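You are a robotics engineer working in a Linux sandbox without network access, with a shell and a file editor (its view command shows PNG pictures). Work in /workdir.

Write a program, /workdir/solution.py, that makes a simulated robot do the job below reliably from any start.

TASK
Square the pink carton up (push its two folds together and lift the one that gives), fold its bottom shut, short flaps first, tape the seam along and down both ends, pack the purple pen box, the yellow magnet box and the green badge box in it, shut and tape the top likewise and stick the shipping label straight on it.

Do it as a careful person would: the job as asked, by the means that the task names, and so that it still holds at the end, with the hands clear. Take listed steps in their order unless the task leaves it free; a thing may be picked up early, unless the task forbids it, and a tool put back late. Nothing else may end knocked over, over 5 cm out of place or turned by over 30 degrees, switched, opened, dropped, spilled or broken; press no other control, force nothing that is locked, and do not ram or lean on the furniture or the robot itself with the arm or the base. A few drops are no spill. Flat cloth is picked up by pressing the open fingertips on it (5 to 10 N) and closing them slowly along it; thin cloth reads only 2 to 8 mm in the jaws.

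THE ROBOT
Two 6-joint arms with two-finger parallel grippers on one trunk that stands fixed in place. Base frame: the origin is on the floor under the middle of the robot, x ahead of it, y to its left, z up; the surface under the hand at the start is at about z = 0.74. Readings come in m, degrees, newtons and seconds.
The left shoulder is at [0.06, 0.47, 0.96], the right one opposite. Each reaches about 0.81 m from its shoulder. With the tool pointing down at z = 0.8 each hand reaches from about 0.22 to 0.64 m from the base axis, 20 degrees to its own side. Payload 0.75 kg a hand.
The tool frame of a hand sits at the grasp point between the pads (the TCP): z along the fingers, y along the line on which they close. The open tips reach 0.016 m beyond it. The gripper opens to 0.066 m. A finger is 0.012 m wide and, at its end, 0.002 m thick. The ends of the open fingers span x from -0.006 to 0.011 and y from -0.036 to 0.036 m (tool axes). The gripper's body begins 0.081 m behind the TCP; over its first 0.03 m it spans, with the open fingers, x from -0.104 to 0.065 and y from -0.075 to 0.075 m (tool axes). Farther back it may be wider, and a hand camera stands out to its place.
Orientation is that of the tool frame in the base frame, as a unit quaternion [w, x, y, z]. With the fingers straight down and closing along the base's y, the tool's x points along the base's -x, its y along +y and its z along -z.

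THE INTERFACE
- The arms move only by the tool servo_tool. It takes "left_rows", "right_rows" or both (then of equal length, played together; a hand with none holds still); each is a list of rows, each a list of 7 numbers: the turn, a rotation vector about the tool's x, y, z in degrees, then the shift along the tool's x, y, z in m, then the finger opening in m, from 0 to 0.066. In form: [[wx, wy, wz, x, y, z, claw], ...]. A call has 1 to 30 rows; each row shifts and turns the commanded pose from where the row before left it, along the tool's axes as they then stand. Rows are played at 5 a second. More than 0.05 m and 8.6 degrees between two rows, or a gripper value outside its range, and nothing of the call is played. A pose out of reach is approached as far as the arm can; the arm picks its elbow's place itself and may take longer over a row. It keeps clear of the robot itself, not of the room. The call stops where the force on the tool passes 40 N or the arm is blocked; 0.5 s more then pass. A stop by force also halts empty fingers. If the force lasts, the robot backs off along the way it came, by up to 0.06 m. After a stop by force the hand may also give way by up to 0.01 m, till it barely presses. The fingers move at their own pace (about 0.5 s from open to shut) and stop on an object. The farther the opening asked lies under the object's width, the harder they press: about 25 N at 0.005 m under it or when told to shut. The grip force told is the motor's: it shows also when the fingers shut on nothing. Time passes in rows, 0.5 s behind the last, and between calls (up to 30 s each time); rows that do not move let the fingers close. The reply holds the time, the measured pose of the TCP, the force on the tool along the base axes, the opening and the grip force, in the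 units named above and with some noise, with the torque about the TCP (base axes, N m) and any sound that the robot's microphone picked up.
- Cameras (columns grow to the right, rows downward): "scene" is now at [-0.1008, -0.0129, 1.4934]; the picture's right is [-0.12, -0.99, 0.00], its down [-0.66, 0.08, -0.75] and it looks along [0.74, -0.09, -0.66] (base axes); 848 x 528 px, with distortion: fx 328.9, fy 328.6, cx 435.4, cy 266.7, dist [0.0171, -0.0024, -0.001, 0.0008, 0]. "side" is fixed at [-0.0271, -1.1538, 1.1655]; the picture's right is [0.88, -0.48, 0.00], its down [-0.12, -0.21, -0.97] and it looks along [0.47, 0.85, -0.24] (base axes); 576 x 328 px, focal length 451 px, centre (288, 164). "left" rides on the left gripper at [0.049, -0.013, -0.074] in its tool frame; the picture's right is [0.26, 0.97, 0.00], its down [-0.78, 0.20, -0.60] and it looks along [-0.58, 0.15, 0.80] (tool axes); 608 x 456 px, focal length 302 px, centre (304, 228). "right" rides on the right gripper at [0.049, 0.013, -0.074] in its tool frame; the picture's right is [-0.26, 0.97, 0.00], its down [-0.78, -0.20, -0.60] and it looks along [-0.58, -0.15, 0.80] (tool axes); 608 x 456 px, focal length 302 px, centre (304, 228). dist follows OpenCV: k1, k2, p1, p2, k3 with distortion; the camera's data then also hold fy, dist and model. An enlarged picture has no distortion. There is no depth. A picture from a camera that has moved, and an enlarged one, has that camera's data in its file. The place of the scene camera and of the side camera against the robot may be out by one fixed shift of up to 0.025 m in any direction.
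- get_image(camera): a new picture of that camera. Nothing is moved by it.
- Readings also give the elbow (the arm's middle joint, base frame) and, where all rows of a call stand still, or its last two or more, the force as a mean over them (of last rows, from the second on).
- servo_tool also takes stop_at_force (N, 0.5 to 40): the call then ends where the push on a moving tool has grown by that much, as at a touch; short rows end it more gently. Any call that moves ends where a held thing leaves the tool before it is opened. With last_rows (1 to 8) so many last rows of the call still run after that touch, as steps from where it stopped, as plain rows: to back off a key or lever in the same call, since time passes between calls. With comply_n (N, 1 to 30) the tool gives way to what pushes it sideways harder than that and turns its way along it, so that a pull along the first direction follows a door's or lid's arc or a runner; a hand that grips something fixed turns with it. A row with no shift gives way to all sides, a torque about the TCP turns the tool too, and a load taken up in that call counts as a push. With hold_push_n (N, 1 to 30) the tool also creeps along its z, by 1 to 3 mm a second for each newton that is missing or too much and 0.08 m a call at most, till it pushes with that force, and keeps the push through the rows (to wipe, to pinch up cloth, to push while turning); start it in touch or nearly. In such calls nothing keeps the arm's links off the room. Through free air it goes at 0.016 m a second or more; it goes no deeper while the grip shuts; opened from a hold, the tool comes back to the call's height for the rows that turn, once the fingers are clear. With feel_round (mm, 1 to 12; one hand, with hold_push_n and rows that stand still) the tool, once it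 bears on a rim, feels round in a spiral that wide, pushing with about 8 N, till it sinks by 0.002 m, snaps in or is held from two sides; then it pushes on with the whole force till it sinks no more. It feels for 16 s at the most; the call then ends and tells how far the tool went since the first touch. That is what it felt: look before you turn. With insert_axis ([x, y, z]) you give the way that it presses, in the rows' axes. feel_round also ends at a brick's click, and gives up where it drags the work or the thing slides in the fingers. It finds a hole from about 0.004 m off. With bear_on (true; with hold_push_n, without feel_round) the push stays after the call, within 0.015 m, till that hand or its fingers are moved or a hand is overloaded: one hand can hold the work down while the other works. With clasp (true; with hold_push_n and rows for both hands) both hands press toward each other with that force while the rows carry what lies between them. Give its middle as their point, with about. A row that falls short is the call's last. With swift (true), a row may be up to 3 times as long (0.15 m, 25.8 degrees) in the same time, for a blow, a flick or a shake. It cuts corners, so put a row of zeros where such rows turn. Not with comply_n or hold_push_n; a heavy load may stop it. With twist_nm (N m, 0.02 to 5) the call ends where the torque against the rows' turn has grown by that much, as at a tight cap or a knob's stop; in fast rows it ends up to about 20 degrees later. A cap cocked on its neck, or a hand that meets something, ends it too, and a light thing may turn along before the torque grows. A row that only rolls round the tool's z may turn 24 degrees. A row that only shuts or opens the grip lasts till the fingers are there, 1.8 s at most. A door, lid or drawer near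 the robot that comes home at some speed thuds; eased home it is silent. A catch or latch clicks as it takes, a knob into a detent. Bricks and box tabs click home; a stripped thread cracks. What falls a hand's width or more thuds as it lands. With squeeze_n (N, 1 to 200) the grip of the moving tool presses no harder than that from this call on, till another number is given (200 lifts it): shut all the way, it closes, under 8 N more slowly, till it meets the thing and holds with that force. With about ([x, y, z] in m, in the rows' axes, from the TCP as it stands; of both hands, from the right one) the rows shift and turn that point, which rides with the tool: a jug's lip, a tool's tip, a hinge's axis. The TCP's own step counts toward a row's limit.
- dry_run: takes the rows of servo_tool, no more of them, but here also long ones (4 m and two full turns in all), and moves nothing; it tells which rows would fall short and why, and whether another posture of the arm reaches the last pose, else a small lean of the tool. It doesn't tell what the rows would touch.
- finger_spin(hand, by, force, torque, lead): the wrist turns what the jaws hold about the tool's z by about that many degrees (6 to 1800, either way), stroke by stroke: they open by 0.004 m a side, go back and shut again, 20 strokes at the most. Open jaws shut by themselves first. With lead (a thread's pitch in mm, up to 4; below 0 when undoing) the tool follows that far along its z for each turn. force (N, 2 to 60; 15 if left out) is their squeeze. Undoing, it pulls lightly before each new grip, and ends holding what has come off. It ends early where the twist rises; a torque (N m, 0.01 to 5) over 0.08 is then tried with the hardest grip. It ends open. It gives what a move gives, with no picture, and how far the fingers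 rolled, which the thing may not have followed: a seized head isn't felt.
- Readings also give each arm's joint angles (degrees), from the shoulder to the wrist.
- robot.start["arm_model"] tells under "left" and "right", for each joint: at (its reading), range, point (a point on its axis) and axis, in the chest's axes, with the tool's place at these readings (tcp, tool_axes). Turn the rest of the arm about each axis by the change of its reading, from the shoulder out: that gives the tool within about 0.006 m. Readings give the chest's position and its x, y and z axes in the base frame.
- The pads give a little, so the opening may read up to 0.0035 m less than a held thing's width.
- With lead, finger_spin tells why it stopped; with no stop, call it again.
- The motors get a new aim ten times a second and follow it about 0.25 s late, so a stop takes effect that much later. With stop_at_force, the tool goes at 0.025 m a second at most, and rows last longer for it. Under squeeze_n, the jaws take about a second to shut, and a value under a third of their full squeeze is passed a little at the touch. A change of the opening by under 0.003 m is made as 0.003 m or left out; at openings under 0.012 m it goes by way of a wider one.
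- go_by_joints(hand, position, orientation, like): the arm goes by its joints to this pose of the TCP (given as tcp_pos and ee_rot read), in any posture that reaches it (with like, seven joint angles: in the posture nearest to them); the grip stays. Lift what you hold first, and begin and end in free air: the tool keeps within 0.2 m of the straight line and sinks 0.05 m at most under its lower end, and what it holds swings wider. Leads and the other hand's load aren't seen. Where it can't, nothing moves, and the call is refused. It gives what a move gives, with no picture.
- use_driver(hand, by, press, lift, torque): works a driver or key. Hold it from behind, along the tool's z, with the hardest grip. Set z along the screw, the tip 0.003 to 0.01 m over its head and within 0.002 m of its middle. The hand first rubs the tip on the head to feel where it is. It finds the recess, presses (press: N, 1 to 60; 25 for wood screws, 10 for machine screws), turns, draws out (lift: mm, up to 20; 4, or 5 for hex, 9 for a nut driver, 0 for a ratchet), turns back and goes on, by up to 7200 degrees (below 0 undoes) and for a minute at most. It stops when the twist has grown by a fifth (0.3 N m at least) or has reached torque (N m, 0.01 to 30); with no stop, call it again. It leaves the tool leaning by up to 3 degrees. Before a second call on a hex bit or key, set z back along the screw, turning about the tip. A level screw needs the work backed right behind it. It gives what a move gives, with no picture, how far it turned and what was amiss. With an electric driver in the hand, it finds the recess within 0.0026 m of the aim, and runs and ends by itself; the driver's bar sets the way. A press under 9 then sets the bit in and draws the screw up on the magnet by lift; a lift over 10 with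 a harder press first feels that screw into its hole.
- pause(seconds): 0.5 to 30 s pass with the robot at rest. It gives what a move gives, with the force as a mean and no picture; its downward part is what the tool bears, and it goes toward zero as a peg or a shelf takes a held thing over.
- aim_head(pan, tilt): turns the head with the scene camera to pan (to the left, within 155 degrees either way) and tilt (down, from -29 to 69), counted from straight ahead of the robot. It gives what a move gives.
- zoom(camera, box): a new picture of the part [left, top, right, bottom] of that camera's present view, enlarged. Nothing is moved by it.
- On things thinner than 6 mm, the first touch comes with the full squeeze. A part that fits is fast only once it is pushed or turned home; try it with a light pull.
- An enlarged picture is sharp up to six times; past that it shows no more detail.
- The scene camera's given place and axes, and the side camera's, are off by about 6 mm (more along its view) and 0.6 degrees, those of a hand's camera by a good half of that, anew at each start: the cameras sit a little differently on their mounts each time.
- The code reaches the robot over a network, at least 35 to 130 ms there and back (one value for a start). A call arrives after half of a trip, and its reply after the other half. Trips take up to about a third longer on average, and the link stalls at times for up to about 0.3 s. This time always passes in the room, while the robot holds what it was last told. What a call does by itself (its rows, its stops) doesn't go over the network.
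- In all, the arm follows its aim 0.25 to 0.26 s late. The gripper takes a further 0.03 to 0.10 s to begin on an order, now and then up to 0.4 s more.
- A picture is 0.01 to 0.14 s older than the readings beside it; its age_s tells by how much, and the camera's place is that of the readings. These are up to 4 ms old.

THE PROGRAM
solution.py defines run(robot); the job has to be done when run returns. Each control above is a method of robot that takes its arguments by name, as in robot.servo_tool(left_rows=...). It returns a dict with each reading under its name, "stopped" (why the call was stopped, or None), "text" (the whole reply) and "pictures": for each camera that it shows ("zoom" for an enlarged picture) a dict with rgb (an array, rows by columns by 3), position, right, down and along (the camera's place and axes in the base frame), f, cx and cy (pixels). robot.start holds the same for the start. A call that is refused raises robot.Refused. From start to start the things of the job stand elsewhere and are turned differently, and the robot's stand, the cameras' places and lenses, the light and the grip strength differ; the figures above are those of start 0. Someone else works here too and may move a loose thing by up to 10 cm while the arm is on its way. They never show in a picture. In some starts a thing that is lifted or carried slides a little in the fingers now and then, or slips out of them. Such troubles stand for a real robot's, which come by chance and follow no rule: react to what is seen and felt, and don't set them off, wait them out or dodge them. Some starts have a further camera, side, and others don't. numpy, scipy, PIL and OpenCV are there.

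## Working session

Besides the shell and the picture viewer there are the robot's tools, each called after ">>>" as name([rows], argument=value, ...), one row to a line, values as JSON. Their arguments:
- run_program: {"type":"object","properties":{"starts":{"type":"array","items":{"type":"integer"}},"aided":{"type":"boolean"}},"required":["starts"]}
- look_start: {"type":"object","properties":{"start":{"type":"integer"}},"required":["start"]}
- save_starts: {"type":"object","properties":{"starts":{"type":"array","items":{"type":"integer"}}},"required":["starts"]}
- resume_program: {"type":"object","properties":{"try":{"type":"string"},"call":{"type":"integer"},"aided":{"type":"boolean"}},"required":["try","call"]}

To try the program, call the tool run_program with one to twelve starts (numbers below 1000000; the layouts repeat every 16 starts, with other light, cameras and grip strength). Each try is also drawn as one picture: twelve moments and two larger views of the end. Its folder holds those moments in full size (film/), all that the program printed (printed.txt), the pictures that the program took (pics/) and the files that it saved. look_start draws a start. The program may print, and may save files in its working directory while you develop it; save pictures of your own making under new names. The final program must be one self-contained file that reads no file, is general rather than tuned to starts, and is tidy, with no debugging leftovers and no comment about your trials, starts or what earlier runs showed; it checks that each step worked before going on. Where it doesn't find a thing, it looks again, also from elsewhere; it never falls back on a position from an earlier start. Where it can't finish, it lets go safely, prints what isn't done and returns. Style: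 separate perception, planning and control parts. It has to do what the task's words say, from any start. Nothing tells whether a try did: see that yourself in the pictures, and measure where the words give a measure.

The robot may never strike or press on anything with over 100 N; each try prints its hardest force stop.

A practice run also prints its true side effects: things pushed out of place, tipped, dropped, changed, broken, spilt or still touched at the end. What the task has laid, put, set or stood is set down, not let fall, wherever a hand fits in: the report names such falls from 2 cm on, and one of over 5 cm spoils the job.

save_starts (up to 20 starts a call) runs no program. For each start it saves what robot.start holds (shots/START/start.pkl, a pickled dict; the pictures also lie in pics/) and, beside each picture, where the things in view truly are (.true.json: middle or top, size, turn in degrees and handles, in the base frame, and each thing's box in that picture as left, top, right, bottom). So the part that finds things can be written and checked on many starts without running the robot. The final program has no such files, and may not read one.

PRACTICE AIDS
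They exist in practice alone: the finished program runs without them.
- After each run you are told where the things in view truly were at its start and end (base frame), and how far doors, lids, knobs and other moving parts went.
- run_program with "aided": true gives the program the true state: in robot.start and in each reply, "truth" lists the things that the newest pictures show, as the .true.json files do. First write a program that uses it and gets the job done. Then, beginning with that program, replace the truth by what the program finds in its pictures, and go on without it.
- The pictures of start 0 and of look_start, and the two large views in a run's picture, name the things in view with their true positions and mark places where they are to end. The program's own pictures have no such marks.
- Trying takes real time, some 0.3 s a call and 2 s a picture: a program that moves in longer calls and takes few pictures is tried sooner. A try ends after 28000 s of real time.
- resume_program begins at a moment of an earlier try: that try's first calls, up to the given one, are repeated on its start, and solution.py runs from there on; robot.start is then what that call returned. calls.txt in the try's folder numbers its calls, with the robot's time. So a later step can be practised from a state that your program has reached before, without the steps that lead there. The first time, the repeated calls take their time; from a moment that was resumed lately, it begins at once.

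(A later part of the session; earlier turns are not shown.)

```bash
cd /workdir; cat dev/plan.py
```

```text
from core import *

# ------------------------------------------------------- the things' shapes

TABLE = 0.74
LENGTH, WIDTH, FLAP, CARD = 0.24, 0.17, 0.085, 0.004
SHORT_HINGE, LONG_HINGE = 0.0465, 0.0515     # from the carton's middle, along its tube
LID = LONG_HINGE + CARD / 2                  # the outside of the shut long flaps
ON_FLAPS, UPRIGHT = TABLE + FLAP + LONG_HINGE, TABLE + LID    # height of the carton's middle
ROLLER = 0.012
BOXES = {'purple': (0.165, 0.036, 0.03), 'yellow': (0.075, 0.05, 0.032), 'green': (0.055, 0.05, 0.036)}
HAND_SHAPE = np.array([[0, s * 0.036, TIP] for s in (-1, 1)] + [[0, s * 0.076, -0.08] for s in (-1, 1)] + [[0.064, 0, -0.07], [-0.104, 0, -0.09]])
LABEL, FEEDER = (0.114, 0.076), (0.118, 0.12, 0.075)


class Place(namedtuple('Place', 'middle yaw size', defaults=[None])):
    """An upright frame: u along the thing, a across it to the left."""

    @property
    def u(self):
        return along(self.yaw)

    @property
    def a(self):
        return along(self.yaw + 90)

    def at(self, u=0.0, a=0.0, z=0.0):
        return self.middle + self.u * u + self.a * a + Z * z

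    def toward(self, other, t):
        return Place(self.middle + (other.middle - self.middle) * t, self.yaw + wrap(other.yaw - self.yaw) * t)

    def near(self, other, distance, turn, period=360):
        return np.linalg.norm(other.middle - self.middle) < distance and abs(wrap(other.yaw - self.yaw, period)) < turn


# the tape gun, in its own axes: from the roller, x away from the handle, y toward the blade
GUN_GRIP, GUN_MASS, GUN_WEIGHT = np.array([-0.19, 0.033, -0.004]), np.array([-0.12, 0.045, 0]), 4.5
GUN_ROLL, GUN_HANDLE = np.array([-0.107, 0.0615, 0]), np.array([-0.235, 0.033, 0])
GUN_HEAD, GUN_TAIL = np.array([-0.008, 0.008, 0.008]), np.array([-0.25, 0.033, 0])
GUN_PLATE = np.array([[x, y, -0.028] for x, y in ((-0.185, 0.016), (-0.185, 0.07), (-0.073, 0.07), (0.003, 0.006), (-0.003, -0.004))])
GUN_RESTS = ((0, 0), (0, 180), (22, -90), (6, 90))    # rise of the roller's end and turn about the handle
GUN_LEVEL = 0.029    # of its middle plane, as it lies
GUN_FLEX = 8.5       # degrees by which the handle yields in the fingers, per N m
GUN_PRY = 3400       # degrees by which it turns in a weak grip, per m that it pries the fingers apart
GUN_CREEP = 0.01     # how far it creeps out through them as it is raised
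GRIP_AXES = frame([cosd(92), 0, -sind(92)], x=X)


class Hold(namedtuple('Hold', 'grip axes')):
    """The gun's grip point and its axes in the tool's axes."""

    @property
    def roller(self):
        return self.grip - self.axes @ GUN_GRIP

    @property
    def slid(self):
        """How far the gun has slid through the fingers, along its own axes."""
        return self.grip @ self.axes

    def moved(self, aside, swing, out):
        return Hold(self.grip + self.axes @ rot(Y, swing) @ [out, 0, aside], self.axes @ rot(Y, swing))

    def twisted(self, degrees):
        return Hold(self.grip, self.axes @ rot(Z, degrees))


FRESH_HOLD = Hold(np.zeros(3), GRIP_AXES.T @ rot(Z, -2))


def gun_flex(axes, push):
    """The turn of the gun in the fingers, in its own axes, under its weight and a push of its roller."""
    torque = np.cross(GUN_MASS - GUN_GRIP, axes.T @ -Z * GUN_WEIGHT) + np.cross(-GUN_GRIP, axes.T @ -np.asarray(push, float))
    return rot(Z, GUN_FLEX * torque[2])


def held_gun(hold, p, R, push):
    """The roller and the axes of the gun in a tool at p, R."""
    unloaded = R @ hold.axes
    axes = unloaded @ gun_flex(unloaded, push)
    return p + R @ hold.grip - axes @ GUN_GRIP, axes


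# ---------------------------------------------------------------- planning

def tips(point, R, grip=None, push=(0, 0, 0)):
    """The way that puts the fingertips at point."""
    return Way(point - R @ Z * TIP, R, grip, np.array(push, float))


def follow(hand, q, ways):
    """The least room, in degrees, that the joints have along the ways when they begin at q."""
    room = joint_room(q)
    for a, b in zip(ways, ways[1:]):
        steps = 1 + int(max(np.linalg.norm(b.p - a.p) / 0.03, angle_between(a.R, b.R) / 10))
        for t in np.arange(1, steps + 1) / steps:
            after = inverse(hand, a.p + (b.p - a.p) * t, slerp(a.R, b.R, t), q)
            if after is None:
                return -90.0
            room, q = min(room, joint_room(after), 45 - np.abs(after - q).max(), abs(after[4]) - 4), after
    return room


def best_posture(hand, ways):
    """The joints to begin with that leave most room along the ways, and that room."""
    q = inverse(hand, ways[0].p, ways[0].R, np.array([0, 0, 90, 0, 60, 0]))
    if q is None:
        return None, -90.0
    postures = (q, np.r_[q[:3], wrap(q[3] + 180), -q[4], wrap(q[5] + 180)])
    return max(((q, follow(hand, q, ways)) for q in postures), key=lambda result: min(result[1], 15) + (result[0][4] > 0))


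def in_a_row(plan):
    """A plan is a list of ways, or a tuple of such lists, one for each stage."""
    return sum(plan, []) if isinstance(plan, tuple) else plan


def roomiest(hand, plans):
    """The first plan that leaves the joints room enough, or else the one that leaves most."""
    best = None
    for plan in plans:
        room = best_posture(hand, in_a_row(plan))[1]
        if best is None or room > best[0]:
            best = room, plan
        if room >= 12:
            break
    return best[1]


def lifted(way, by):
    return Way(way.p + by, way.R, way.grip, np.zeros(3))


def plan_retreat(hand, q, back):
    """Back along the fingers, and then up as far as is needed to clear the carton and the arm reaches."""
    p, R = forward(hand, q)
    ways = [Way(p, R)]
    for point in [p - R @ Z * back + Z * 0.01] + [np.r_[(p - R @ Z * back)[:2], z] for z in np.arange(p[2] + 0.06, 1.09, 0.04)]:
        if follow(hand, q, ways + [Way(point, R)]) > 1:
            ways.append(Way(point, R))
    return ways


def flap_point(carton, inward, angle, radius, off=0.0):
    """A point off the outside of the upper flap that shuts toward inward, and the way to push it."""
    long = abs(inward @ carton.a) > 0.5
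    hinge = carton.at(z=LONG_HINGE if long else SHORT_HINGE) - inward * ((WIDTH if long else LENGTH) + CARD) / 2
    normal = inward * cosd(angle) - Z * sind(angle)
    return hinge + (Z * cosd(angle) + inward * sind(angle)) * radius - normal * off, normal


def plan_showing(hand, eye):
    """Postures in which the shut fingers show their point to the eye."""
    s = HANDS[hand]
    for x, y, z, toward, lean in ((0.4, 0.32, 0.85, 180, 20), (0.32, 0.3, 0.93, -70, 80), (0.52, 0.3, 0.87, -90, 45),
                                  (0.42, 0, 0.85, -90, 35), (0.43, -0.01, 0.96, -112, 85), (0.3, 0.05, 1, -95, 45),
                                  (0.36, 0.2, 0.86, 90, 35), (0.46, 0.2, 0.93, -10, 88), (0.3, -0.1, 0.94, -25, 88)):
        point = np.array([x, s * y, z])
        yield tips(point, frame(leaning(along(s * toward), lean) @ Z, x=eye - point), SHUT)


def plan_overlook(hand, point, nearest):
    """The hand points straight down from short of a point, which its camera sees."""
    toward = unit((point - shoulder(hand)) * [1, 1, 0])
    return roomiest(hand, ([Way(np.r_[point[:2], TABLE + 0.255] - toward * (nearest + more), leaning(toward, 0), OPEN)]
                           for more in (0, 0.03, 0.06, 0.1, 0.15)))


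def outline(place, step=0.01):
    """Points round a thing's footprint."""
    us, across = (np.linspace(-s / 2, s / 2, int(s / step) + 2) for s in place.size[:2])
    return np.array([place.at(u, a) for u in us for a in across if u in us[[0, -1]] or a in across[[0, -1]]])


def distance_to(points, places):
    """How far the nearest of the points lies from the things' footprints."""
    return min(np.linalg.norm(np.maximum(np.abs((points - place.middle) @ np.array([place.u, place.a]).T)
                                         - np.array(place.size[:2]) / 2, 0), axis=1).min() for place in places)


def plan_box_grip(box, pitch, roll=0.0, above=0.0, grip=None):
    """The fingertips on both long sides of a box."""
    return tips(box.at(z=above), rot(box.u, roll) @ leaning(box.u, pitch), grip)


def choose_box_grip(box, others, pitch):
    """The box's frame turned to suit the left hand, and the hand's pitch and roll: as near to upright as it reaches."""
    best = None
    for turn in range(0, 360, 90 if box.size[0] < OPEN - 0.01 else 180):
        place = box._replace(yaw=wrap(box.yaw + turn))
        crowded = max(0, 0.015 - distance_to(np.array([place.at(u, a) for u in (-0.012, 0.012) for a in (-0.045, 0.045)]), others))
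        for more in (0, 8, -8, 16, -16, 24, -24, 36, -36):
            for roll in (0, 5, -5, 10, -10, 20, -20):
                ways = [plan_box_grip(place, pitch + more, roll, above) for above in (0.09, 0)]
                cost = abs(more) + 3 * abs(roll) + abs(wrap(place.yaw + 30)) / 10 + 4000 * crowded + 15 * (turn % 180 > 0)
                if (best is None or cost < best[0]) and best_posture('left', ways)[1] > 8:
                    best = cost, place, pitch + more, roll
    require(best is not None, 'a box is out of reach')
    return best[1:]


def plan_parking(box, others):
    """The nearest free place to the left of the work."""
    places = [Place(np.array([x, y, box.middle[2]]), -15, box.size) for x in (0.38, 0.42, 0.46, 0.5) for y in np.arange(0.27, 0.43, 0.025)]

    def cost(place):
        crowded = max(0, 0.045 - distance_to(outline(place), others))
        return np.linalg.norm(place.middle - box.middle) + 20 * crowded + 5 * max(0, 0.36 - place.at(-box.size[0] / 2)[0])
    return min(places, key=cost)


def plan_drag(flat, goal, hand):
    """A hand comes down on the flat carton, draws it to goal and rises again."""
    def ways(u, z, swing, lean):
        def on(place, above, push=(0, 0, 0)):
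            return tips(place.at(u, 0, z + above), leaning(along(place.yaw + swing), lean), OPEN, push)
        pull = 3 * unit(goal.at(u) - flat.at(u)) - Z * 9
        return [on(flat, 0.09), on(flat, 0.015), on(flat, 0, -Z * 9), *(on(flat.toward(goal, t), 0, pull) for t in (0.1, 0.4, 0.7, 1)),
                on(goal, 0, -Z * 6), on(goal, 0.003), on(goal, 0.09)]
    if hand == 'right':
        return ways(0.2, 0.015, 90, 12)
    return roomiest(hand, (ways(-0.075, 0.011, swing, lean) for swing, lean in ((25, 30), (45, 33), (60, 36), (60, 42))))


def plan_fold(flat, hand, point, lean, push=(0, 0, 0)):
    """Both fingers of a hand against a fold, with the edge of their flanks at point."""
    s = HANDS[hand]
    R = frame(s * flat.u * sind(lean) - Z * cosd(lean), x=-flat.u)
    p = point - R @ fold_contact(hand)
    lowest = min((p + R @ [x, 0, TIP])[2] for x in (-0.005, 0.01))
    return Way(p + Z * max(0, TABLE - lowest), R, OPEN, np.array(push, float))


def fold_contact(hand):
    """Where a fold meets the fingers' flanks, in the tool's axes."""
    return np.array([-0.005, 0, 0.013] if hand == 'left' else [0.011, 0, 0.008])


def plan_corner(flat, fold, angle, push):
    """The right hand's flanks over the corner that rises as the tube opens to angle from its left fold."""
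    lean, up = np.interp(angle, (30, 75, 92), (4, -18, -38)), np.interp(angle, (30, 92), (0, 0.012))
    corner = fold + flat.u * (LENGTH + CARD) + (flat.u * cosd(angle) + Z * sind(angle)) * (WIDTH + CARD)
    way = plan_fold(flat, 'right', corner, lean, push)
    return way._replace(p=way.p - way.R @ [0.31 * up, 0, -up])


def plan_pinch(carton, hand, flare, lean, grip=None, out=0.0, force=0.0):
    """A hand round the edge of the long flap of its side, with the flap turned outward by flare."""
    s = HANDS[hand]
    point, normal = flap_point(carton, -s * carton.a, -flare, FLAP - 0.024)
    R = rot(carton.u, -s * (3 + 0.45 * min(flare, 20))) @ leaning(carton.u, lean)
    return tips(point - carton.u * (0.07 + s * 0.008) + carton.a * s * out, R, grip, -normal * force)


def plan_carry(carton, goal, hand, flare, bend):
    """A hand's ways to pinch its flap, to draw the carton to goal, and to bend the flap outward and let go."""
    def stages(lean):
        take = plan_pinch(carton, hand, flare, lean)
        draw = [lifted(plan_pinch(carton.toward(goal, t), hand, flare, lean), Z * 0.004) for t in np.linspace(0, 1, 5)]
        bent = [plan_pinch(goal, hand, angle, lean, 0.03, 0.013, angle / 14) for angle in (25, 50) if bend]
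        free = plan_pinch(goal, hand, 22 if bend else flare, lean, 0.05)
        return ([lifted(take, Z * 0.05)._replace(grip=OPEN), take], draw + [plan_pinch(goal, hand, flare, lean)],
                bent, [free, lifted(free, Z * 0.05)])
    return roomiest(hand, map(stages, (30, 34, 38, 42) if hand == 'left' else (-5, -15)))


def plan_short_flap(carton, hand, last):
    """From outside the short flap at the hand's end to well past shut, with the fingers' ends square to it at first."""
    inward, ways = HANDS[hand] * carton.u, []
    for angle, radius, lean, swing, off, force in (
            (0, 0.066, 74, 0, 0.035, 0), (3, 0.066, 74, 0, 0.004, 1), (30, 0.064, 62, 0, 0.004, 3), (55, 0.058, 46, 0, 0.004, 4),
            (90, 0.05, 28, -10, 0.005, 4), (120, 0.047, 14, -20, 0.008, 4), (last, 0.047, 5, -20, 0.011, 4)):
        point, normal = flap_point(carton, inward, angle, radius, off)
        ways.append(tips(point, leaning(rot(Z, swing) @ inward, lean), 0.025, normal * force))
    return ways


def plan_long_flap(carton, hand, stances):
    inward, ways = -HANDS[hand] * carton.a, []
    for angle, radius, lean, off, force in stances:
        point, normal = flap_point(carton, inward, angle, radius, off)
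        swing = np.interp(angle, (30, 90), (4, 14)) if hand == 'left' else max(0, -22 - carton.yaw) + np.interp(angle, (0, 30, 55), (0, 4, 0))
        ways.append(tips(point - carton.u * (0.005 if hand == 'left' else 0.02), leaning(rot(Z, swing) @ inward, lean), 0.04, normal * force))
    return ways


def plan_hold(carton, stances):
    """The left hand's fingertips over the carton's top, leaning in from its near end or, swung round, from its side."""
    return [tips(carton.at(u, a, LID + z), leaning(along(carton.yaw - swing), lean), grip, -Z * force)
            for u, a, z, swing, lean, grip, force in stances]


def plan_wedge(carton):
    """The fingers' flanks lie over the near short flap's hinge, which keeps that flap down and the carton in place."""
    above, near, down = plan_hold(carton, [(-0.1, 0.028, z, 8, 58, 0.014, 0) for z in (0.1, 0.03)] + [(-0.093, 0.028, -0.002, 8, 58, 0.014, 0)])
    return [above, near] + [down._replace(push=-Z * 9 - carton.u * 1.5 - carton.a * brace) for brace in (0, 1, 1.5, 1, 0)]


def plan_back_stop(carton):
    """Close to the left long flap's hinge the left hand takes up the push on the right one."""
    return plan_long_flap(carton, 'left', [(0, 0.1, 80, 0.075, 0), (0, 0.034, 86, 0.04, 0), (0, 0.034, 86, 0.012, 0.3)] + [
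        (0, radius, 86, 0.006, force) for radius, force in ((0.031, 2.5), (0.03, 3.9), (0.03, 2.6), (0.03, 0.5))])


def plan_first_flap(carton):
    return plan_long_flap(carton, 'right', [(0, 0.1, 80, 0.075, 0), (0, 0.068, 88, 0.06, 0), (0, 0.068, 88, 0.04, 0), (0, 0.065, 84, 0.005, 2.5),
                                            (30, 0.062, 62, 0.005, 4.5), (55, 0.06, 45, 0.004, 4.5), (90, 0.058, 29, 0.003, 13)])


def plan_climb(carton):
    """From the wedge over the left long flap."""
    return plan_hold(carton, [(-0.105, 0.03, 0.04, 8, 52, 0.014, 0), (-0.11, 0.06, 0.115, 35, 34, 0.04, 0), (-0.03, 0.15, 0.115, 75, 55, 0.04, 0)])


def plan_second_flap(carton):
    return plan_long_flap(carton, 'left', [(0, 0.069, 86, 0.055, 0), (0, 0.069, 82, 0.006, 1.5), (30, 0.067, 65, 0.005, 4),
                                           (55, 0.063, 57, 0.005, 4.5), (90, 0.058, 52, 0.004, 7)])


def plan_straddle(carton):
    """The left hand presses both long flaps down, a finger on each side of the seam."""
    return plan_long_flap(carton, 'left', [(60, 0.06, 55, 0.012, 0)]) + plan_hold(carton, [
        (-0.04, 0.06, 0.075, 60, 46, OPEN, 0), (-0.06, 0.035, 0.08, 35, 34, OPEN, 0), (-0.075, 0.01, 0.075, 10, 46, OPEN, 0),
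        (-0.075, 0.006, 0.035, 10, 48, OPEN, 1), (-0.075, 0, 0.004, 10, 48, OPEN, 11)])


def plan_side_hold(carton):
    """The left hand keeps the carton in place, beside the tape's track."""
    return plan_hold(carton, [(-0.075, 0, 0.025, 10, 48, 0.02, 0), (-0.06, 0.066, 0.03, 35, 36, 0.012, 0),
                              (-0.01, 0.066, 0.025, 62, 48, 0.012, 0), (-0.01, 0.066, 0.003, 62, 48, 0.012, 13)])


def plan_clasp(middle, axis, half, turn, hand, tilt, force=0.0):
    """A hand on the wall that lies half from the middle along axis, rolled about the axis by turn."""
    inward = HANDS[hand] * axis
    R = rot(np.cross(Z, inward), tilt) @ rot(axis, turn) @ leaning(inward, 90)
    return tips(middle - inward * half, R, 0.05, inward * force)


def plan_slide(carton, goal):
    """Both hands clasp the carton by its long walls, as near to their middle as the left one reaches, and slide it to goal."""
    def ways(hand, u):
        def on(share, off, above, force=0.0):
            place = carton.toward(goal, share)
            return plan_clasp(place.at(u, 0, 0.025 + above), -place.a, WIDTH / 2 + CARD + off, 0, hand, 16, force)
        return [on(0, 0.035, 0.13), on(0, 0.025, 0), *(on(share, 0, 0, 6.5) for share in (0, 0.5, 1)), on(1, 0.025, 0), on(1, 0.035, 0.13)]
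    u = next((u for u in (-0.01, -0.035, -0.06) if best_posture('left', ways('left', u))[1] > 5), -0.085)
    return {hand: ways(hand, u) for hand in HANDS}


def plan_stand_up(tube, goal):
    """The left hand pinches the lying tube's upper long flap, and swings the tube onto its top flaps."""
    def ways(swing, side):
        def on(share, turn, bend, above=0.0, back=0.0, grip=None):
            place = tube.toward(goal, share)
            body, flap = rot(place.u, -turn), rot(place.u, bend - turn)
            height = TABLE + (LONG_HINGE + FLAP) * sind(turn) + (WIDTH / 2 + CARD) * cosd(turn)
            hinge = np.r_[place.middle[:2], height + above] + body @ (Z * (WIDTH + CARD) / 2 - place.a * LONG_HINGE)
            R = flap @ frame(along(place.yaw + 90 - swing), y=side * Z)
            return tips(hinge - place.u * 0.045 - flap @ place.a * (FLAP - 0.024) - R @ Z * back, R, grip)
        return [on(0, 0, -8, 0.06, 0.06, OPEN), on(0, 0, -5, 0, 0.05), on(0, 0, -4),
                on(0, 8, 0, 0.012), on(0.1, 28, 2, 0.02), on(0.3, 50, 2, 0.02), on(0.65, 70, 2, 0.02), on(1, 90, 2, 0.018),
                on(1, 90, 0, -0.002), on(1, 90, 0, grip=0.04), on(1, 90, 0, 0, 0.06)]
    return roomiest('left', (ways(swing, side) for swing in (15, 24, 32) for side in (1, -1)))


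def plan_turn_over(carton, goal, hand):
    """Clasp the carton by its long walls, and turn it onto its bottom."""
    half, first, last = WIDTH / 2 + CARD, carton.at(z=-0.012), goal.at(z=0.012)
    high, turn = carton.toward(goal, 0.5), 180 if hand == 'left' else 155
    high = Place(np.r_[high.middle[:2], 0.96], high.yaw)
    return [plan_clasp(*step[:4], hand, *step[4:]) for step in (
        (first + Z * 0.12, -carton.a, half + 0.06, turn, 15), (first, -carton.a, half + 0.025, turn, 10),
        (first, -carton.a, half, turn, 10, 6), (first + Z * 0.04, -carton.a, half, turn, 5, 6),
        *((high.middle, -high.a, half, turn - done, 0, 6) for done in (0, 60, 120, 180)),
        (last + Z * 0.025, -goal.a, half, turn - 180, 17, 6), (last, -goal.a, half, turn - 180, 20, 6),
        (last, -goal.a, half + 0.03, turn - 180, 20), (last + Z * 0.15, -goal.a, half + 0.07, turn - 180, 25))]


PACKING = {'purple': (-0.033, -0.04, 5, -22), 'yellow': (-0.056, 0.032, -7, 17), 'green': (0.024, 0.032, 12, 17)}


def plan_packing(carton, name, size, above, force=0.0):
    """The left hand with a box over its place in the carton, leaning so as to clear the flaps."""
    u, a, pitch, roll = PACKING[name]
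    _, width, height = size
    rest = 2 * CARD - LID + (height * cosd(roll) + width * abs(sind(roll))) / 2
    u, pitch = np.interp(above, (0.02, 0.07), (u, u / 3)), np.interp(above, (0.02, 0.11), (pitch, max(pitch, 3)))
    roll = np.interp(above, (0.11, 0.21), (roll, min(roll, -8)))
    return plan_box_grip(Place(carton.at(u, a, rest), carton.yaw), pitch, roll, above)._replace(push=-Z * force)


def plan_gun_lift(gun, slid=(0, 0, 0)):
    """From above the lying gun to its handle, and on till it stands upright on its roller."""
    lying, held_at = rot(Z, gun.yaw), GUN_GRIP - slid
    grip = Way(gun.middle + lying @ held_at, lying @ rot(X, 8) @ GRIP_AXES, 0.05, np.zeros(3))
    end, raised = -Z * 0.026, []
    for roll, pitch, yaw, up in ((18, 10, -10, 0), (40, 16, -25, 0), (70, 24, -40, 0.001), (88, 30, -48, 0.003), (90, 35, -52, 0.07)):
        R = rot(Z, yaw) @ lying @ rot(Y, pitch) @ rot(X, roll)
        raised.append(Way(gun.middle + end + Z * (up + ROLLER * sind(roll)) + R @ (held_at - end), R @ GRIP_AXES, SHUT, np.zeros(3)))
    return [lifted(grip, Z * 0.12), lifted(grip, Z * 0.035), grip], raised


def plan_gun_look(point):
    """From high up, past the carton, the right hand's camera sees a point above its fingers."""
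    toward = unit((point - shoulder('right')) * [1, 1, 0])
    return roomiest('right', ([Way(point + Z * 0.41 - toward * short, leaning(toward, heading([0.46, short + 0.06]) - 12), OPEN)]
                              for short in (0.2, 0.27, 0.34, 0.42)))


def plan_gun_pinch(point, across, pitch, roll, side):
    """The fingers close along the heading across, pitched toward where a gun that lies on its plate has its roller."""
    ahead = along(across - 90)
    return Way(point, rot(ahead, roll) @ frame(ahead * sind(pitch) - Z * cosd(pitch), y=side * along(across)), None, np.zeros(3))


def plan_gun_fetches(roller, axes, place):
    """Plans for a gun that is out of its place, the best first: each has the ways down to it, those to carry it and those to lay it down."""
    on_edge = abs(axes[2, 1]) > abs(axes[2, 2])
    across, ahead = heading(axes[:, 2 if on_edge else 1]), along(heading(axes[:, 0]))
    handle, clearing = roller + axes @ GUN_TAIL, place.at(*GUN_GRIP[:2])

    def hang_and_lay(grip, side, turn):
        hanging = clearing + Z * 0.285
        return ([grip._replace(p=np.r_[(0.8 * handle + 0.2 * hanging)[:2], hanging[2]])]
                + [plan_gun_pinch(hanging, across + turn * t, 0, 0, side) for t in np.linspace(0, 1, 4)],
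                [plan_gun_pinch(place.at(-0.25 * cosd(slope), 0.033, 0.25 * sind(slope) + above), across + turn, lean, 0, side)
                 for slope, above, lean in ((58, 0.04, 50), (52, 0, 45), (25, 0, 25), (0, 0, 8))])

    def tip_over(grip, side, turn):
        there = clearing - rot(Z, turn) @ ahead * 0.1 + Z * 0.015
        return ([lifted(grip, Z * 0.01), plan_gun_pinch(there + along(across + turn) * 0.03, across + turn, 0, 0, side)],
                [plan_gun_pinch(there, across + turn, 0, 48, side)])

    def drag(grip, _, turn):
        ends = (Place(roller, across - 90), Place(place.middle, across - 90 + turn))
        stations = [ends[0].toward(ends[1], t) for t in np.linspace(0, 1, 4)]
        ways = [Way(there.at(*GUN_GRIP + Z * 0.003), rot(Z, there.yaw - ends[0].yaw) @ grip.R, None, np.zeros(3)) for there in stations]
        return [grip], ways + [lifted(ways[-1], -Z * 0.004)]

    home = wrap(place.yaw + 90 - across)
    methods = [(handle, tip_over, (0, 50, -50)) if on_edge else (handle, hang_and_lay, (home, home - 360 * np.sign(home)))]
    if axes[2, 2] > 0.9:
        methods.insert(0, (roller + axes @ GUN_GRIP, drag, (home,)))
    for point, move, turns in methods:
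        for roll, pitch, side, turn in product((0, 12, -12, 22, -22), (0, 20, -20, 35, -35), (1, -1), turns):
            grip = plan_gun_pinch(point, across, pitch, roll, side)
            yield [lifted(grip, Z * above) for above in (0.11, 0.04, 0)], *move(grip, side, turn)


def plan_gun_hauls(roller, axes, place):
    """Plans that only draw the gun nearer: pressed on its flat side, or pinched by a part that the leaning hand reaches."""
    def outward(point, lean):
        return leaning(unit((point - shoulder('right')) * [1, 1, 0]), lean)

    pull = unit((place.at(*GUN_GRIP) - roller - axes @ GUN_MASS) * [1, 1, 0])
    if abs(axes[2, 2]) > 0.9:
        for lean, x in product((0, 12, 22), (-0.1, -0.07)):
            point = roller + axes @ [x, 0.045, 0] + Z * 0.024
            press = tips(point, outward(point, lean), 0.015, -Z * 10)
            yield ([lifted(press, Z * 0.09), lifted(press, Z * 0.025), press],
                   [press._replace(p=press.p + pull * far, push=press.push + pull * 5) for far in (0.02, 0.14)], [])
    spots = (GUN_TAIL, GUN_GRIP) + (GUN_HEAD,) * int(axes[2, 2] > -0.9)
    for far, lean, spot, side in product((0.18, 0.1, 0.05), (0, 20, 35, 45, 55, 65), spots, (1, -1)):
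        point = roller + axes @ spot
        fingers = outward(point, lean) @ Z
        R = frame(fingers, y=side * np.cross(fingers, axes[:, 0]))
        grip = Way(point + Z * max(0, TABLE + 0.004 - (point + HAND_SHAPE @ R.T)[:, 2].min()), R, None, np.zeros(3))
        yield [lifted(grip, Z * above - fingers * back) for above, back in ((0.06, 0.05), (0, 0.045), (0, 0))], [lifted(grip, pull * far)], []


def choose_gun_fetch(roller, axes, place, carton):
    """The first plan that the right arm reaches with the hand clear of the carton."""
    for room, plan in product((6, 1), (*plan_gun_fetches(roller, axes, place), *plan_gun_hauls(roller, axes, place))):
        grip = plan[0][-1]
        low = [point for point in grip.p + HAND_SHAPE @ grip.R.T if point[2] < carton.middle[2] + LID + FLAP / 2]
        if distance_to(np.array(low), [carton]) > 0.005 and best_posture('right', in_a_row(plan))[1] > room:
            return plan
    raise Trouble('the tape gun lies out of reach')


def gun_axes(travel, tilt):
    """The gun upright, its handle leaning by tilt toward the way of travel."""
    return frame(np.cross(Z, travel), x=-Z * cosd(tilt) - travel * sind(tilt))


def gun_way(hold, roller, travel, tilt, push=(0, 0, 0)):
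    """The way that puts the gun's roller at a point."""
    axes = gun_axes(travel, tilt)
    R = axes @ gun_flex(axes, push).T @ hold.axes.T
    return Way(roller + axes @ GUN_GRIP - R @ hold.grip, R, SHUT, np.array(push, float))


def plan_tape(carton, hold, u, z, tilt, along_push=0.0, down=0.0, a=0.0):
    return gun_way(hold, carton.at(u, a, LID + z), -carton.u, tilt, carton.u * along_push - Z * down)


def top_tilt(u):
    return float(np.interp(u, (-0.09, -0.03, 0.04, 0.106), (43, 35, 25, 15)))


def plan_gun_approach(carton, hold):
    """Low over the table, round the carton's corner to its far end."""
    low = TABLE + 0.06 - carton.at(z=LID)[2]
    return [plan_tape(carton, hold, 0.19, low, tilt, a=a) for a, tilt in ((-0.2, 30), (-0.13, 0))] + [plan_tape(carton, hold, 0.19, -0.044, -15, a=-0.13)]


def plan_gun_return(carton, hold, roller):
    """The gun's ways to get clear of the carton, and those toward its place."""
    u, a, z = np.array([carton.u, carton.a, Z]) @ (roller - carton.at(z=LID))
    beside = plan_tape(carton, hold, 0.19, TABLE + 0.06 - carton.at(z=LID)[2], 30, a=-0.2)
    if u > LENGTH / 2 or a < -WIDTH / 2:
        return [plan_tape(carton, hold, 0.19, z, -5, a=min(a, side)) for side in (0, -0.13)], [beside]
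    past = [plan_tape(carton, hold, 0.14, 0.04, 30, a=-0.15), beside]
    if u > -0.1:
        return [plan_tape(carton, hold, u, 0.05, np.interp(u, (-0.09, 0.1), (45, 12)))], past
    over = plan_tape(carton, hold, -0.05, 0.06, 25)
    return ([plan_tape(carton, hold, *stance) for stance in ((-0.155, z, 42), (-0.18, max(z, -0.02), 42), (-0.18, 0.05, 35))],
            [over._replace(R=rot(carton.u, 16) @ over.R)] + past)


def plan_far_look(carton):
    """The right hand's camera looks at the carton's far end."""
    points = (carton.at(u, a, LID + 0.025) for u, a in ((0.225, -0.11), (0.205, -0.125), (0.19, -0.145)))
    return roomiest('right', ([Way(point, leaning(unit((carton.at(LENGTH / 2) - point) * [1, 1, 0]), 0), OPEN)] for point in points))


def label_spot(carton):
    return Place(carton.at(0, -0.039, LID), carton.yaw)


def plan_labelling(label, carton):
    """The left hand's ways to the end of the label that stands out from its feeder, to lift it off, and to lay it on.

    The drooping label's free end touches down first; then the hand sinks, lets go and draws back.
    """
    def stages(swing):
        def pinch(place, u, z, tilt=18, grip=None):
            R = frame(place.u * cosd(tilt) - Z * sind(tilt), x=-place.a) @ rot(Y, swing)
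            return tips(place.at(u - LABEL[0] / 2 - 0.005 * abs(sind(swing)), 0, z), R, grip)
        return ([pinch(label, u, z, grip=0.03) for u, z in ((-0.04, 0.08), (-0.03, 0), (0.012, 0))],
                [pinch(label, u, z) for u, z in ((0.012, 0.03), (0, 0.08), (-0.06, 0.14))],
                [pinch(label_spot(carton), *stance) for stance in (
                    (0.03, 0.15), (0.03, 0.08), (0.03, 0.056), (0.02, 0.035, 22), (0.015, 0.012, 28),
                    (0.015, 0.016, 28, 0.016), (-0.03, 0.025, 28), (-0.05, 0.12, 35))])
    return roomiest('left', map(stages, (0, 10, 20, 26, 32, 38, -10)))


def plan_smoothing(label, u, above, force=0.0):
    return tips(label.at(u, 0, above), leaning(label.u, -15), 0.045, -Z * force)
```

```bash
cd /workdir; sed -n 1,400p dev/job.py
```

```text
from vision import *

# ------------------------------------------------------- control of the job

HOME = {hand: Way(np.array([0.33, 0.47 * s, 1.09]), leaning(X, 12), OPEN, np.zeros(3)) for hand, s in HANDS.items()}


def see(*tags): pass  # dev
def part(plans, first, last=None):
    return {hand: ways[first:last] for hand, ways in plans.items()}


class Hands(Arms):
    """The moves that every step uses."""

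    def enter(self, **plans):
        """Bring hands through free air to the first of their ways, in the posture that suits them all."""
        ways = {hand: in_a_row(plan) for hand, plan in plans.items()}
        for hand, w in ways.items():
            posture = best_posture(hand, w)[0]
            require(posture is not None, f'the {hand} arm does not reach its work')
            self.jump(hand, w[0].p, w[0].R, posture)
        self.move(**{hand: w[0] for hand, w in ways.items()})
        self.settle(*ways)

    def home(self, *hands):
        for hand in hands:
            self[hand].contact, self[hand].load = Z * TIP, []
            self.jump(hand, HOME[hand].p, HOME[hand].R, [0, 0, 90, 0, 70, 0])

    def bear(self, *hands):
        """Shift the hands' ways along their push to where they meet the work, so that the push is as planned."""
        arms = [self[hand] for hand in hands]
        before = arms[0].way.p
        for _ in range(3):
            past = np.clip(np.mean([arm.miss @ unit(arm.way.push) for arm in arms]), -0.012, 0.012)
            print('   bear', hands, round(past * 1000))  # dev
            if abs(past) < 0.002:
                break
            self.move(**{arm.hand: Way(arm.way.p + unit(arm.way.push) * past) for arm in arms}, speed=0.05)
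        return arms[0].way.p - before

    def withdraw(self, hand, wider=0.016):
        """From wherever it is: let go, draw back and up, and go home."""
        arm = self[hand]
        arm.contact, arm.load = Z * TIP, []
        for back in (0.04, 0.02, 0):
            try:
                arm.replan()
                if arm.p[2] < 1.05:
                    self.fingers(hand, min(OPEN, arm.gap + wider))
                    self.move(**{hand: plan_retreat(hand, arm.q, back)}, speed=0.1)
                return self.home(hand)
            except Trouble as trouble:
                print(f'While the {hand} hand drew back: {trouble}')


def hand_look(hands, eyes, hand, plan):
    hands.enter(**{hand: plan})
    view = eyes.hand_view(hand)
    hands.home(hand)
    return view


class TapeGun:
    """Takes the tape gun in the right hand, runs it over the carton and lays it back."""

    POSTURE = [-11, 10, 105, -170, -60, -10]

    def __init__(self, hands, eyes):
        self.hands, self.eyes, self.arm = hands, eyes, hands['right']
        self.place = None
        self.place = self.look()
        self.hold = self.track = self.level = self.firm = self.gap = None
        self.taken = False

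    def views(self):
        """Its place, the table round that, and from the right hand what the carton hides."""
        if self.place:
            yield self.eyes.view(self.place.at(*GUN_MASS), 0.15)
        yield from (self.eyes.view(np.array([0.58, -0.35, TABLE]), 0.3, pan) for pan in (0, -25))
        for x, y in ((0.7, -0.2), (0.7, -0.42), (0.68, 0.05), (0.5, -0.3)):
            yield hand_look(self.hands, self.eyes, 'right', plan_gun_look(np.array([x, y, TABLE])))

    def look(self):
        roller, self.axes = first_found('tape gun', find_lying_gun, self.views())
        self.lying = Place(roller, heading(self.axes[:, 0]))
        return self.lying

    def is_in_place(self):
        """Where someone else has shifted the gun, that is its place from then on."""
        lying, on_plate = self.look(), self.axes[2, 2] > 0
        if on_plate and not self.taken and not lying.near(self.place, 0.03, 45) and lying.near(self.place, 0.15, 45):
            self.place = self.place._replace(middle=lying.middle)
        self.taken = not (on_plate and lying.near(self.place, 0.03, 9))
        return not self.taken

    def fetch(self, carton):
        """Bring a gun that has fallen back toward its place; held lightly, it hangs and can be laid on its plate."""
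        hands = self.hands
        down, carry, lay = plan = choose_gun_fetch(self.lying.middle, self.axes, self.place, carton)
        hands.fingers('right', OPEN)
        hands.enter(right=plan)
        hands.move(right=down[1])
        hands.settle('right')
        hands.move(right=down[2], speed=0.05)
        if down[2].grip is None:
            hands.fingers('right', SHUT, 12)
            require(self.arm.gap > 0.003, 'the fingers have missed the tape gun')
        see('gun fetched', 'right')  # dev
        hands.move(right=carry, speed=0.1)
        see('gun hangs', 'right')  # dev
        if lay:
            hands.fingers('right', SHUT)
            hands.move(right=lay, speed=0.08)
        see('gun laid', 'right')  # dev
        hands.withdraw('right', OPEN)

    @property
    def held(self):
        return self.hold is not None and 0.015 < self.arm.gap < 0.036

    def take(self, carton):
        require(self.is_in_place(), 'the tape gun is out of its place')
        hands, lying = self.hands, self.lying
        down, up = plan_gun_lift(lying)
        hands.jump('right', down[0].p, down[0].R, self.POSTURE)
        require(self.look().near(lying, 0.008, 3), 'the tape gun has moved')
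        hands.move(right=down[:2])
        hands.settle('right')
        hands.move(right=down[2], speed=0.05)
        hands.fingers('right', SHUT)
        see('gun gripped', 'right')  # dev
        self.hold, self.track, self.level, self.taken = FRESH_HOLD, carton, carton.middle[2], True
        require(self.held, 'the fingers have missed the tape gun')
        self.firm = float(np.clip((self.arm.reading['right_finger_force'] - 20) / 8, 0, 1))
        hands.move(right=up[:-1], speed=0.1, turn=25, rest=0)
        self.arm.contact, self.arm.load = self.hold.roller, [(self.hold.roller + self.hold.axes @ GUN_MASS, -Z * GUN_WEIGHT)]
        hands.move(right=up[-1:] + plan_gun_approach(carton, self.hold))
        self.gap = self.arm.gap

    def sight(self):
        """See how the gun sits in the fingers."""
        arm = self.arm
        view = self.eyes.view(arm.p - Z * 0.06, 0.16)
        hold = find_held_gun(view, self.track, self.hold, arm.p, arm.R, arm.way.push)
        require(hold is not None, 'the tape gun does not show where it should')
        self.hold = hold
        require(np.all(np.abs(hold.slid) < [0.022, 0.01, 0.012]), 'the tape gun has slid in the fingers')

    def roll(self, *stances, twist=0.0, **how):
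        """Take the gun through stances along its track, the hand twisted round the handle; gives what was heard."""
        hold = self.hold.twisted(twist)
        self.hands.sounds, self.arm.contact = '', hold.roller
        self.hands.move(right=[plan_tape(self.track, hold, *stance) for stance in stances], **{'speed': 0.035, **how})
        see('gun rolled', self, stances[-1], twist)  # dev
        return self.hands.sounds

    def takes(self, *stances, **how):
        """Whether the tape is heard to unroll on the way."""
        heard = self.roll(*stances, **how)
        require('snap' not in heard, 'the tape has torn')
        return 'rip' in heard

    def shift_track(self, by):
        self.track = self.track._replace(middle=self.track.middle + by)

    @property
    def pried(self):
        """Degrees by which the gun has turned in a weak grip, prying the fingers apart."""
        return float(np.clip((self.arm.gap - self.gap - 0.0003) * GUN_PRY, 0, 25))

    def press_end(self, end, stance, tries):
        """Press the roller on the far (1) or the near (-1) end, each time harder and twisting the hand on; gives whether the tape takes."""
        for k in range(tries):
            self.shift_track(-self.track.u * end * 0.004 * (k > 0))
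            if self.takes(stance, twist=end * (self.pried + min(self.pried, 3)) * (k > 0), speed=0.03, rest=2):
                return True
        return False

    def dab_far_end(self, z, tries):
        """The roller sinks below z as it is pressed on, and the more so in a weak grip."""
        self.sight()
        self.roll((0.156, z, -32))
        self.hands.settle('right')
        return self.takes((0.142, z, -33)) or self.press_end(1, (0.136, z, -33, -4.8, 1.5), tries)

    def up_far_end(self):
        """Begin the strip low on the far end, press it on again higher up, and take it round the edge."""
        track, low = self.track._replace(middle=self.track.at(0 if self.level > UPRIGHT else 0.005)), -0.024 - 0.01 * self.firm
        self.track = track._replace(middle=track.at(0, -0.005))
        self.roll((0.162, low, -15), speed=0.08)
        dabs = int(self.dab_far_end(low, 2))
        for below, z in ((low, low + 0.022), (low + 0.022, low + 0.03)):
            if dabs < 2:
                self.roll((0.15, below, -30), (0.156, z, -20))
                dabs += self.dab_far_end(z, 2 if dabs else 3)
        require(dabs, 'the tape does not take on the far end')
        self.track = track
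        self.takes((0.142, -0.012, -30), (0.139, 0.01, -14), (0.134, 0.03, -5), speed=0.03)
        for _ in range(3):
            taken = self.land(0.102)
            if self.arm.miss @ (self.track.u - Z) < 0.011:
                break
            self.shift_track(-self.track.u * 0.01)
        if not taken:
            self.land_again(0.102)

    def land(self, u, aside=0.0, force=6):
        """Lift the roller, aim it and set it on the seam; steered under load, the gun would swing in the fingers."""
        tilt = top_tilt(u)
        taken = self.takes((u + 0.008, 0.028, tilt - 6, -0.5, 0, aside))
        self.sight()
        return self.takes((u + 0.006, 0.028, tilt - 5, -0.5, 0, aside), (u, 0.014, tilt - 2, -0.5, 1, aside),
                          (u, 0.012, tilt, -0.5, force, aside), speed=0.03) or taken

    def land_again(self, u):
        self.shift_track(self.track.a * next((aside for aside in (0, -0.01, 0.01, 0) if self.land(u, aside, 8)), 0))

    def bear(self):
        self.shift_track(self.hands.bear('right'))
        require(self.track.middle[2] > self.level - 0.024, 'the roller is not on the top')

    def along_top(self, *stops):
        for u in stops:
            self.bear()
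            if not self.takes((u, 0.012, top_tilt(u), 0, 5 + self.firm)):
                self.land_again(u)

    def down_near_end(self):
        """Feel for the near edge, roll down the end and tip the blade onto the tape."""
        self.bear()
        for u in np.arange(-0.11, -0.2, -0.012).round(3).tolist():
            self.roll((u, 0.012, 45, 0, 5 + self.firm))
            if self.arm.miss @ (self.track.u + Z) < -0.007:
                break
        else:
            raise Trouble('the roller does not find the near edge')
        self.shift_track(self.track.u * (u + 0.127))
        steep = 66 if self.level > UPRIGHT else 61
        self.roll((-0.137, -0.012, steep - 4), (-0.137, -0.032, steep))
        for _ in range(3):
            if self.arm.miss[2] > 0.008:
                self.shift_track(-self.track.u * 0.012)
                self.roll((-0.137, -0.032, steep))
        self.hands.move(left=Way(push=self.hands['left'].way.push - self.track.u * 2.5))
        require(self.press_end(-1, (-0.136, -0.032, steep + 1, 3.3, 1.4), 7), 'the tape does not take on the near end')
        self.roll((-0.136, -0.05, steep, 4, 1.6), twist=-self.pried, speed=0.03)
        require(any('snap' in self.roll((-0.136, -0.05, tilt, 3), twist=-self.pried, turn=12) for tilt in (48, 43, 38, 33, 28)),
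                'the blade does not cut')

    def put_back(self):
        """From anywhere on its track; the left hand leaves the carton once the gun is clear of it."""
        hands = self.hands
        down, up = plan_gun_lift(self.place._replace(middle=self.place.at(-GUN_CREEP)), self.hold.slid)
        if self.arm.load:
            clear, back = plan_gun_return(self.track, self.hold, self.arm.tip)
            hands.move(right=clear, speed=0.08)
            hands.withdraw('left')
            hands.move(right=back + up[-1:])
            hands.move(right=up[-2], speed=0.05)
            self.arm.contact, self.arm.load = Z * TIP, []
            hands.move(right=up[-3::-1], speed=0.1, turn=25, rest=0)
        hands.move(right=down[2]._replace(grip=SHUT, push=-Z * 2), speed=0.1, turn=25)
        see('gun laid', 'right')  # dev
        self.hold = None
        hands.fingers('right', 0.05)
        hands.move(right=down[1::-1], speed=0.1)
        hands.home('right')


class Job:
    """The steps of the job. Each looks at how things stand, acts, and looks again."""

    def __init__(self, robot):
        self.hands = Hands(robot)
        self.eyes = Eyes(self.hands)

    def steps(self):
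        return [('look round', self.survey), ('make room', self.clear_table), ('square the carton up', self.stand_up),
                ('shut and tape its bottom', self.seal), ('turn it over', self.turn_over),
                *((f'pack the {name} box', partial(self.pack, name)) for name in BOXES),
                ('shut and tape its top', self.seal), ('stick the label on', self.stick_label), ('put the tape gun back', self.tidy_gun)]

    def achieve(self, check, act, trouble, tries=4):
        """Act till the check finds that it has worked."""
        for _ in range(tries):
            if check():
                return
            try:
                act()
            except Trouble as setback:
                print(f'Setback: {setback}')
                see('setback')  # dev
                self.withdraw()
        require(check(), trouble)

    def withdraw(self):
        for hand in ('right', 'left'):
            self.hands.withdraw(hand)

    # ---- getting ready

    def survey(self):
        eyes = self.eyes
        self.hands.home(*HANDS)
        eyes.balance()
        self.achieve(lambda: eyes.correction.any(), self.calibrate, 'the fingertips are not to be seen', 2)
        for hand in HANDS:
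            self.achieve(lambda: self.hands[hand].offset[5], partial(self.calibrate_roll, hand), f'the {hand} camera does not see the carton', 3)
        eyes.decoys = find_decoys(eyes.view(*eyes.WHOLE))
        self.front = max(0.4, eyes.find("table's edge", find_table_edge) + 0.095)
        self.label = eyes.find('label', find_fed_label)
        self.gun = TapeGun(self.hands, eyes)
        print('   front', self.front, 'label', self.label, 'gun', self.gun.place)  # dev

    def calibrate(self):
        """Show the fingertips to the head's camera, and learn how the camera and the joints truly stand."""
        hands, sightings = self.hands, []
        for hand in HANDS:
            hands.fingers(hand, SHUT)
            for way in plan_showing(hand, self.eyes.overview['position']):
                hands.jump(hand, way.p, way.R, best_posture(hand, [way])[0])
                sightings += self.eyes.sighting(hand)
            hands.home(hand)
        found = calibration(sightings)
        require(found is not None, 'the sightings of the fingertips do not agree')
        self.eyes.correction, offsets = found
        for hand, offset in offsets.items():
            hands[hand].correct(np.r_[offset[:5], 0])
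        print('   calibration', len(sightings), self.eyes.correction, offsets)  # dev

    def calibrate_roll(self, hand):
        """The hand's camera sees the carton turned by as much as the last joint is off."""
        hands, eyes = self.hands, self.eyes
        _, tube, opening = eyes.find('carton', find_tube)
        misfit, seen, _ = match_tube(hand_look(hands, eyes, hand, plan_overlook(hand, tube.middle, 0.19)), tube.middle, tube.yaw, opening, 1)
        print('   roll offset', hand, round(misfit, 3), np.round((seen.middle - tube.middle) * 1000), round(seen.yaw - tube.yaw, 1))  # dev
        require(misfit < 0.06 and seen.near(tube, 0.05, 10) and eyes.find('carton', find_tube)[1].near(tube, 0.006, 1.5), 'the cameras do not agree')
        hands[hand].correct(np.r_[np.zeros(5), HANDS[hand] * wrap(tube.yaw - seen.yaw)])

    def obstacles(self, name):
        feeder = Place(self.label.at(0.012), self.label.yaw, (0.145, 0.12))
        return [box for other, box in self.boxes.items() if other != name] + [feeder]

    def pick(self, name, pitch, others, then=()):
        """Take a box in the left hand; gives the box's frame, and the hand's pitch and roll on it."""
        hands = self.hands
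        box, pitch, roll = choose_box_grip(self.boxes[name], others, pitch)
        hands.enter(left=[plan_box_grip(box, pitch, roll, above, OPEN) for above in (0.09, 0, 0.09)] + list(then))
        hands.move(left=plan_box_grip(box, pitch, roll, 0.06))
        hands.settle('left')
        seen = self.eyes.find(f'{name} box', lambda view: find_box(view, name), box.middle, 0.16)
        print('   box', name, box, 'again', np.round((seen.middle - box.middle) * 1000), round(wrap(seen.yaw - box.yaw, 90)), pitch, roll)  # dev
        require(seen.near(box, 0.012, 10, 90), f'the {name} box has moved')
        hands.move(left=plan_box_grip(box, pitch, roll, -0.002), speed=0.07)
        hands.fingers('left', SHUT, 12)
        see('box gripped', 'left')  # dev
        require(hands['left'].gap > box.size[1] - 0.008, f'the fingers have missed the {name} box')
        return box, pitch, roll

    def set_down(self, spot, pitch, roll, height):
        """Lift the box in the left hand to a height, and put it on the table."""
        hands = self.hands
        hands.shift('left', Z * (spot.middle[2] + height - hands['left'].tip[2]))
        hands.move(left=[plan_box_grip(spot, pitch, roll, above) for above in (height, 0.012)], turn=60)
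        hands.move(left=plan_box_grip(spot, pitch, roll, -0.003), speed=0.04)
        hands.fingers('left', OPEN)
        hands.shift('left', Z * 0.09)
        hands.home('left')

    def clear_table(self):
        """Move the boxes out of the left hand's way."""
        def in_the_way():
            return [name for name, box in self.boxes.items() if outline(box)[:, 1].min() < 0.21]

        def is_clear():
            self.boxes = self.eyes.boxes(BOXES)
            return not in_the_way()

        def park():
            name = max(in_the_way(), key=lambda name: self.boxes[name].middle[1])
            box, pitch, roll = self.pick(name, 0, self.obstacles(name))
            self.set_down(plan_parking(box, self.obstacles(name)), pitch, roll, 0.055)

        self.achieve(is_clear, park, 'the boxes are in the way', 9)

    # ---- squaring up

    def drag(self, flat, goal):
        hands, plans = self.hands, {hand: plan_drag(flat, goal, hand) for hand in HANDS}
        hands.enter(**plans)
        hands.move(**part(plans, 1, 3))
        hands.move(**part(plans, 3, -2), speed=0.06, turn=15)
        hands.move(**part(plans, -2))
        hands.home(*HANDS)

    def pop(self, flat):
        """Push the two folds together, the right one upward, and rock the fingers till that fold gives."""
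        hands, u = self.hands, flat.u
```

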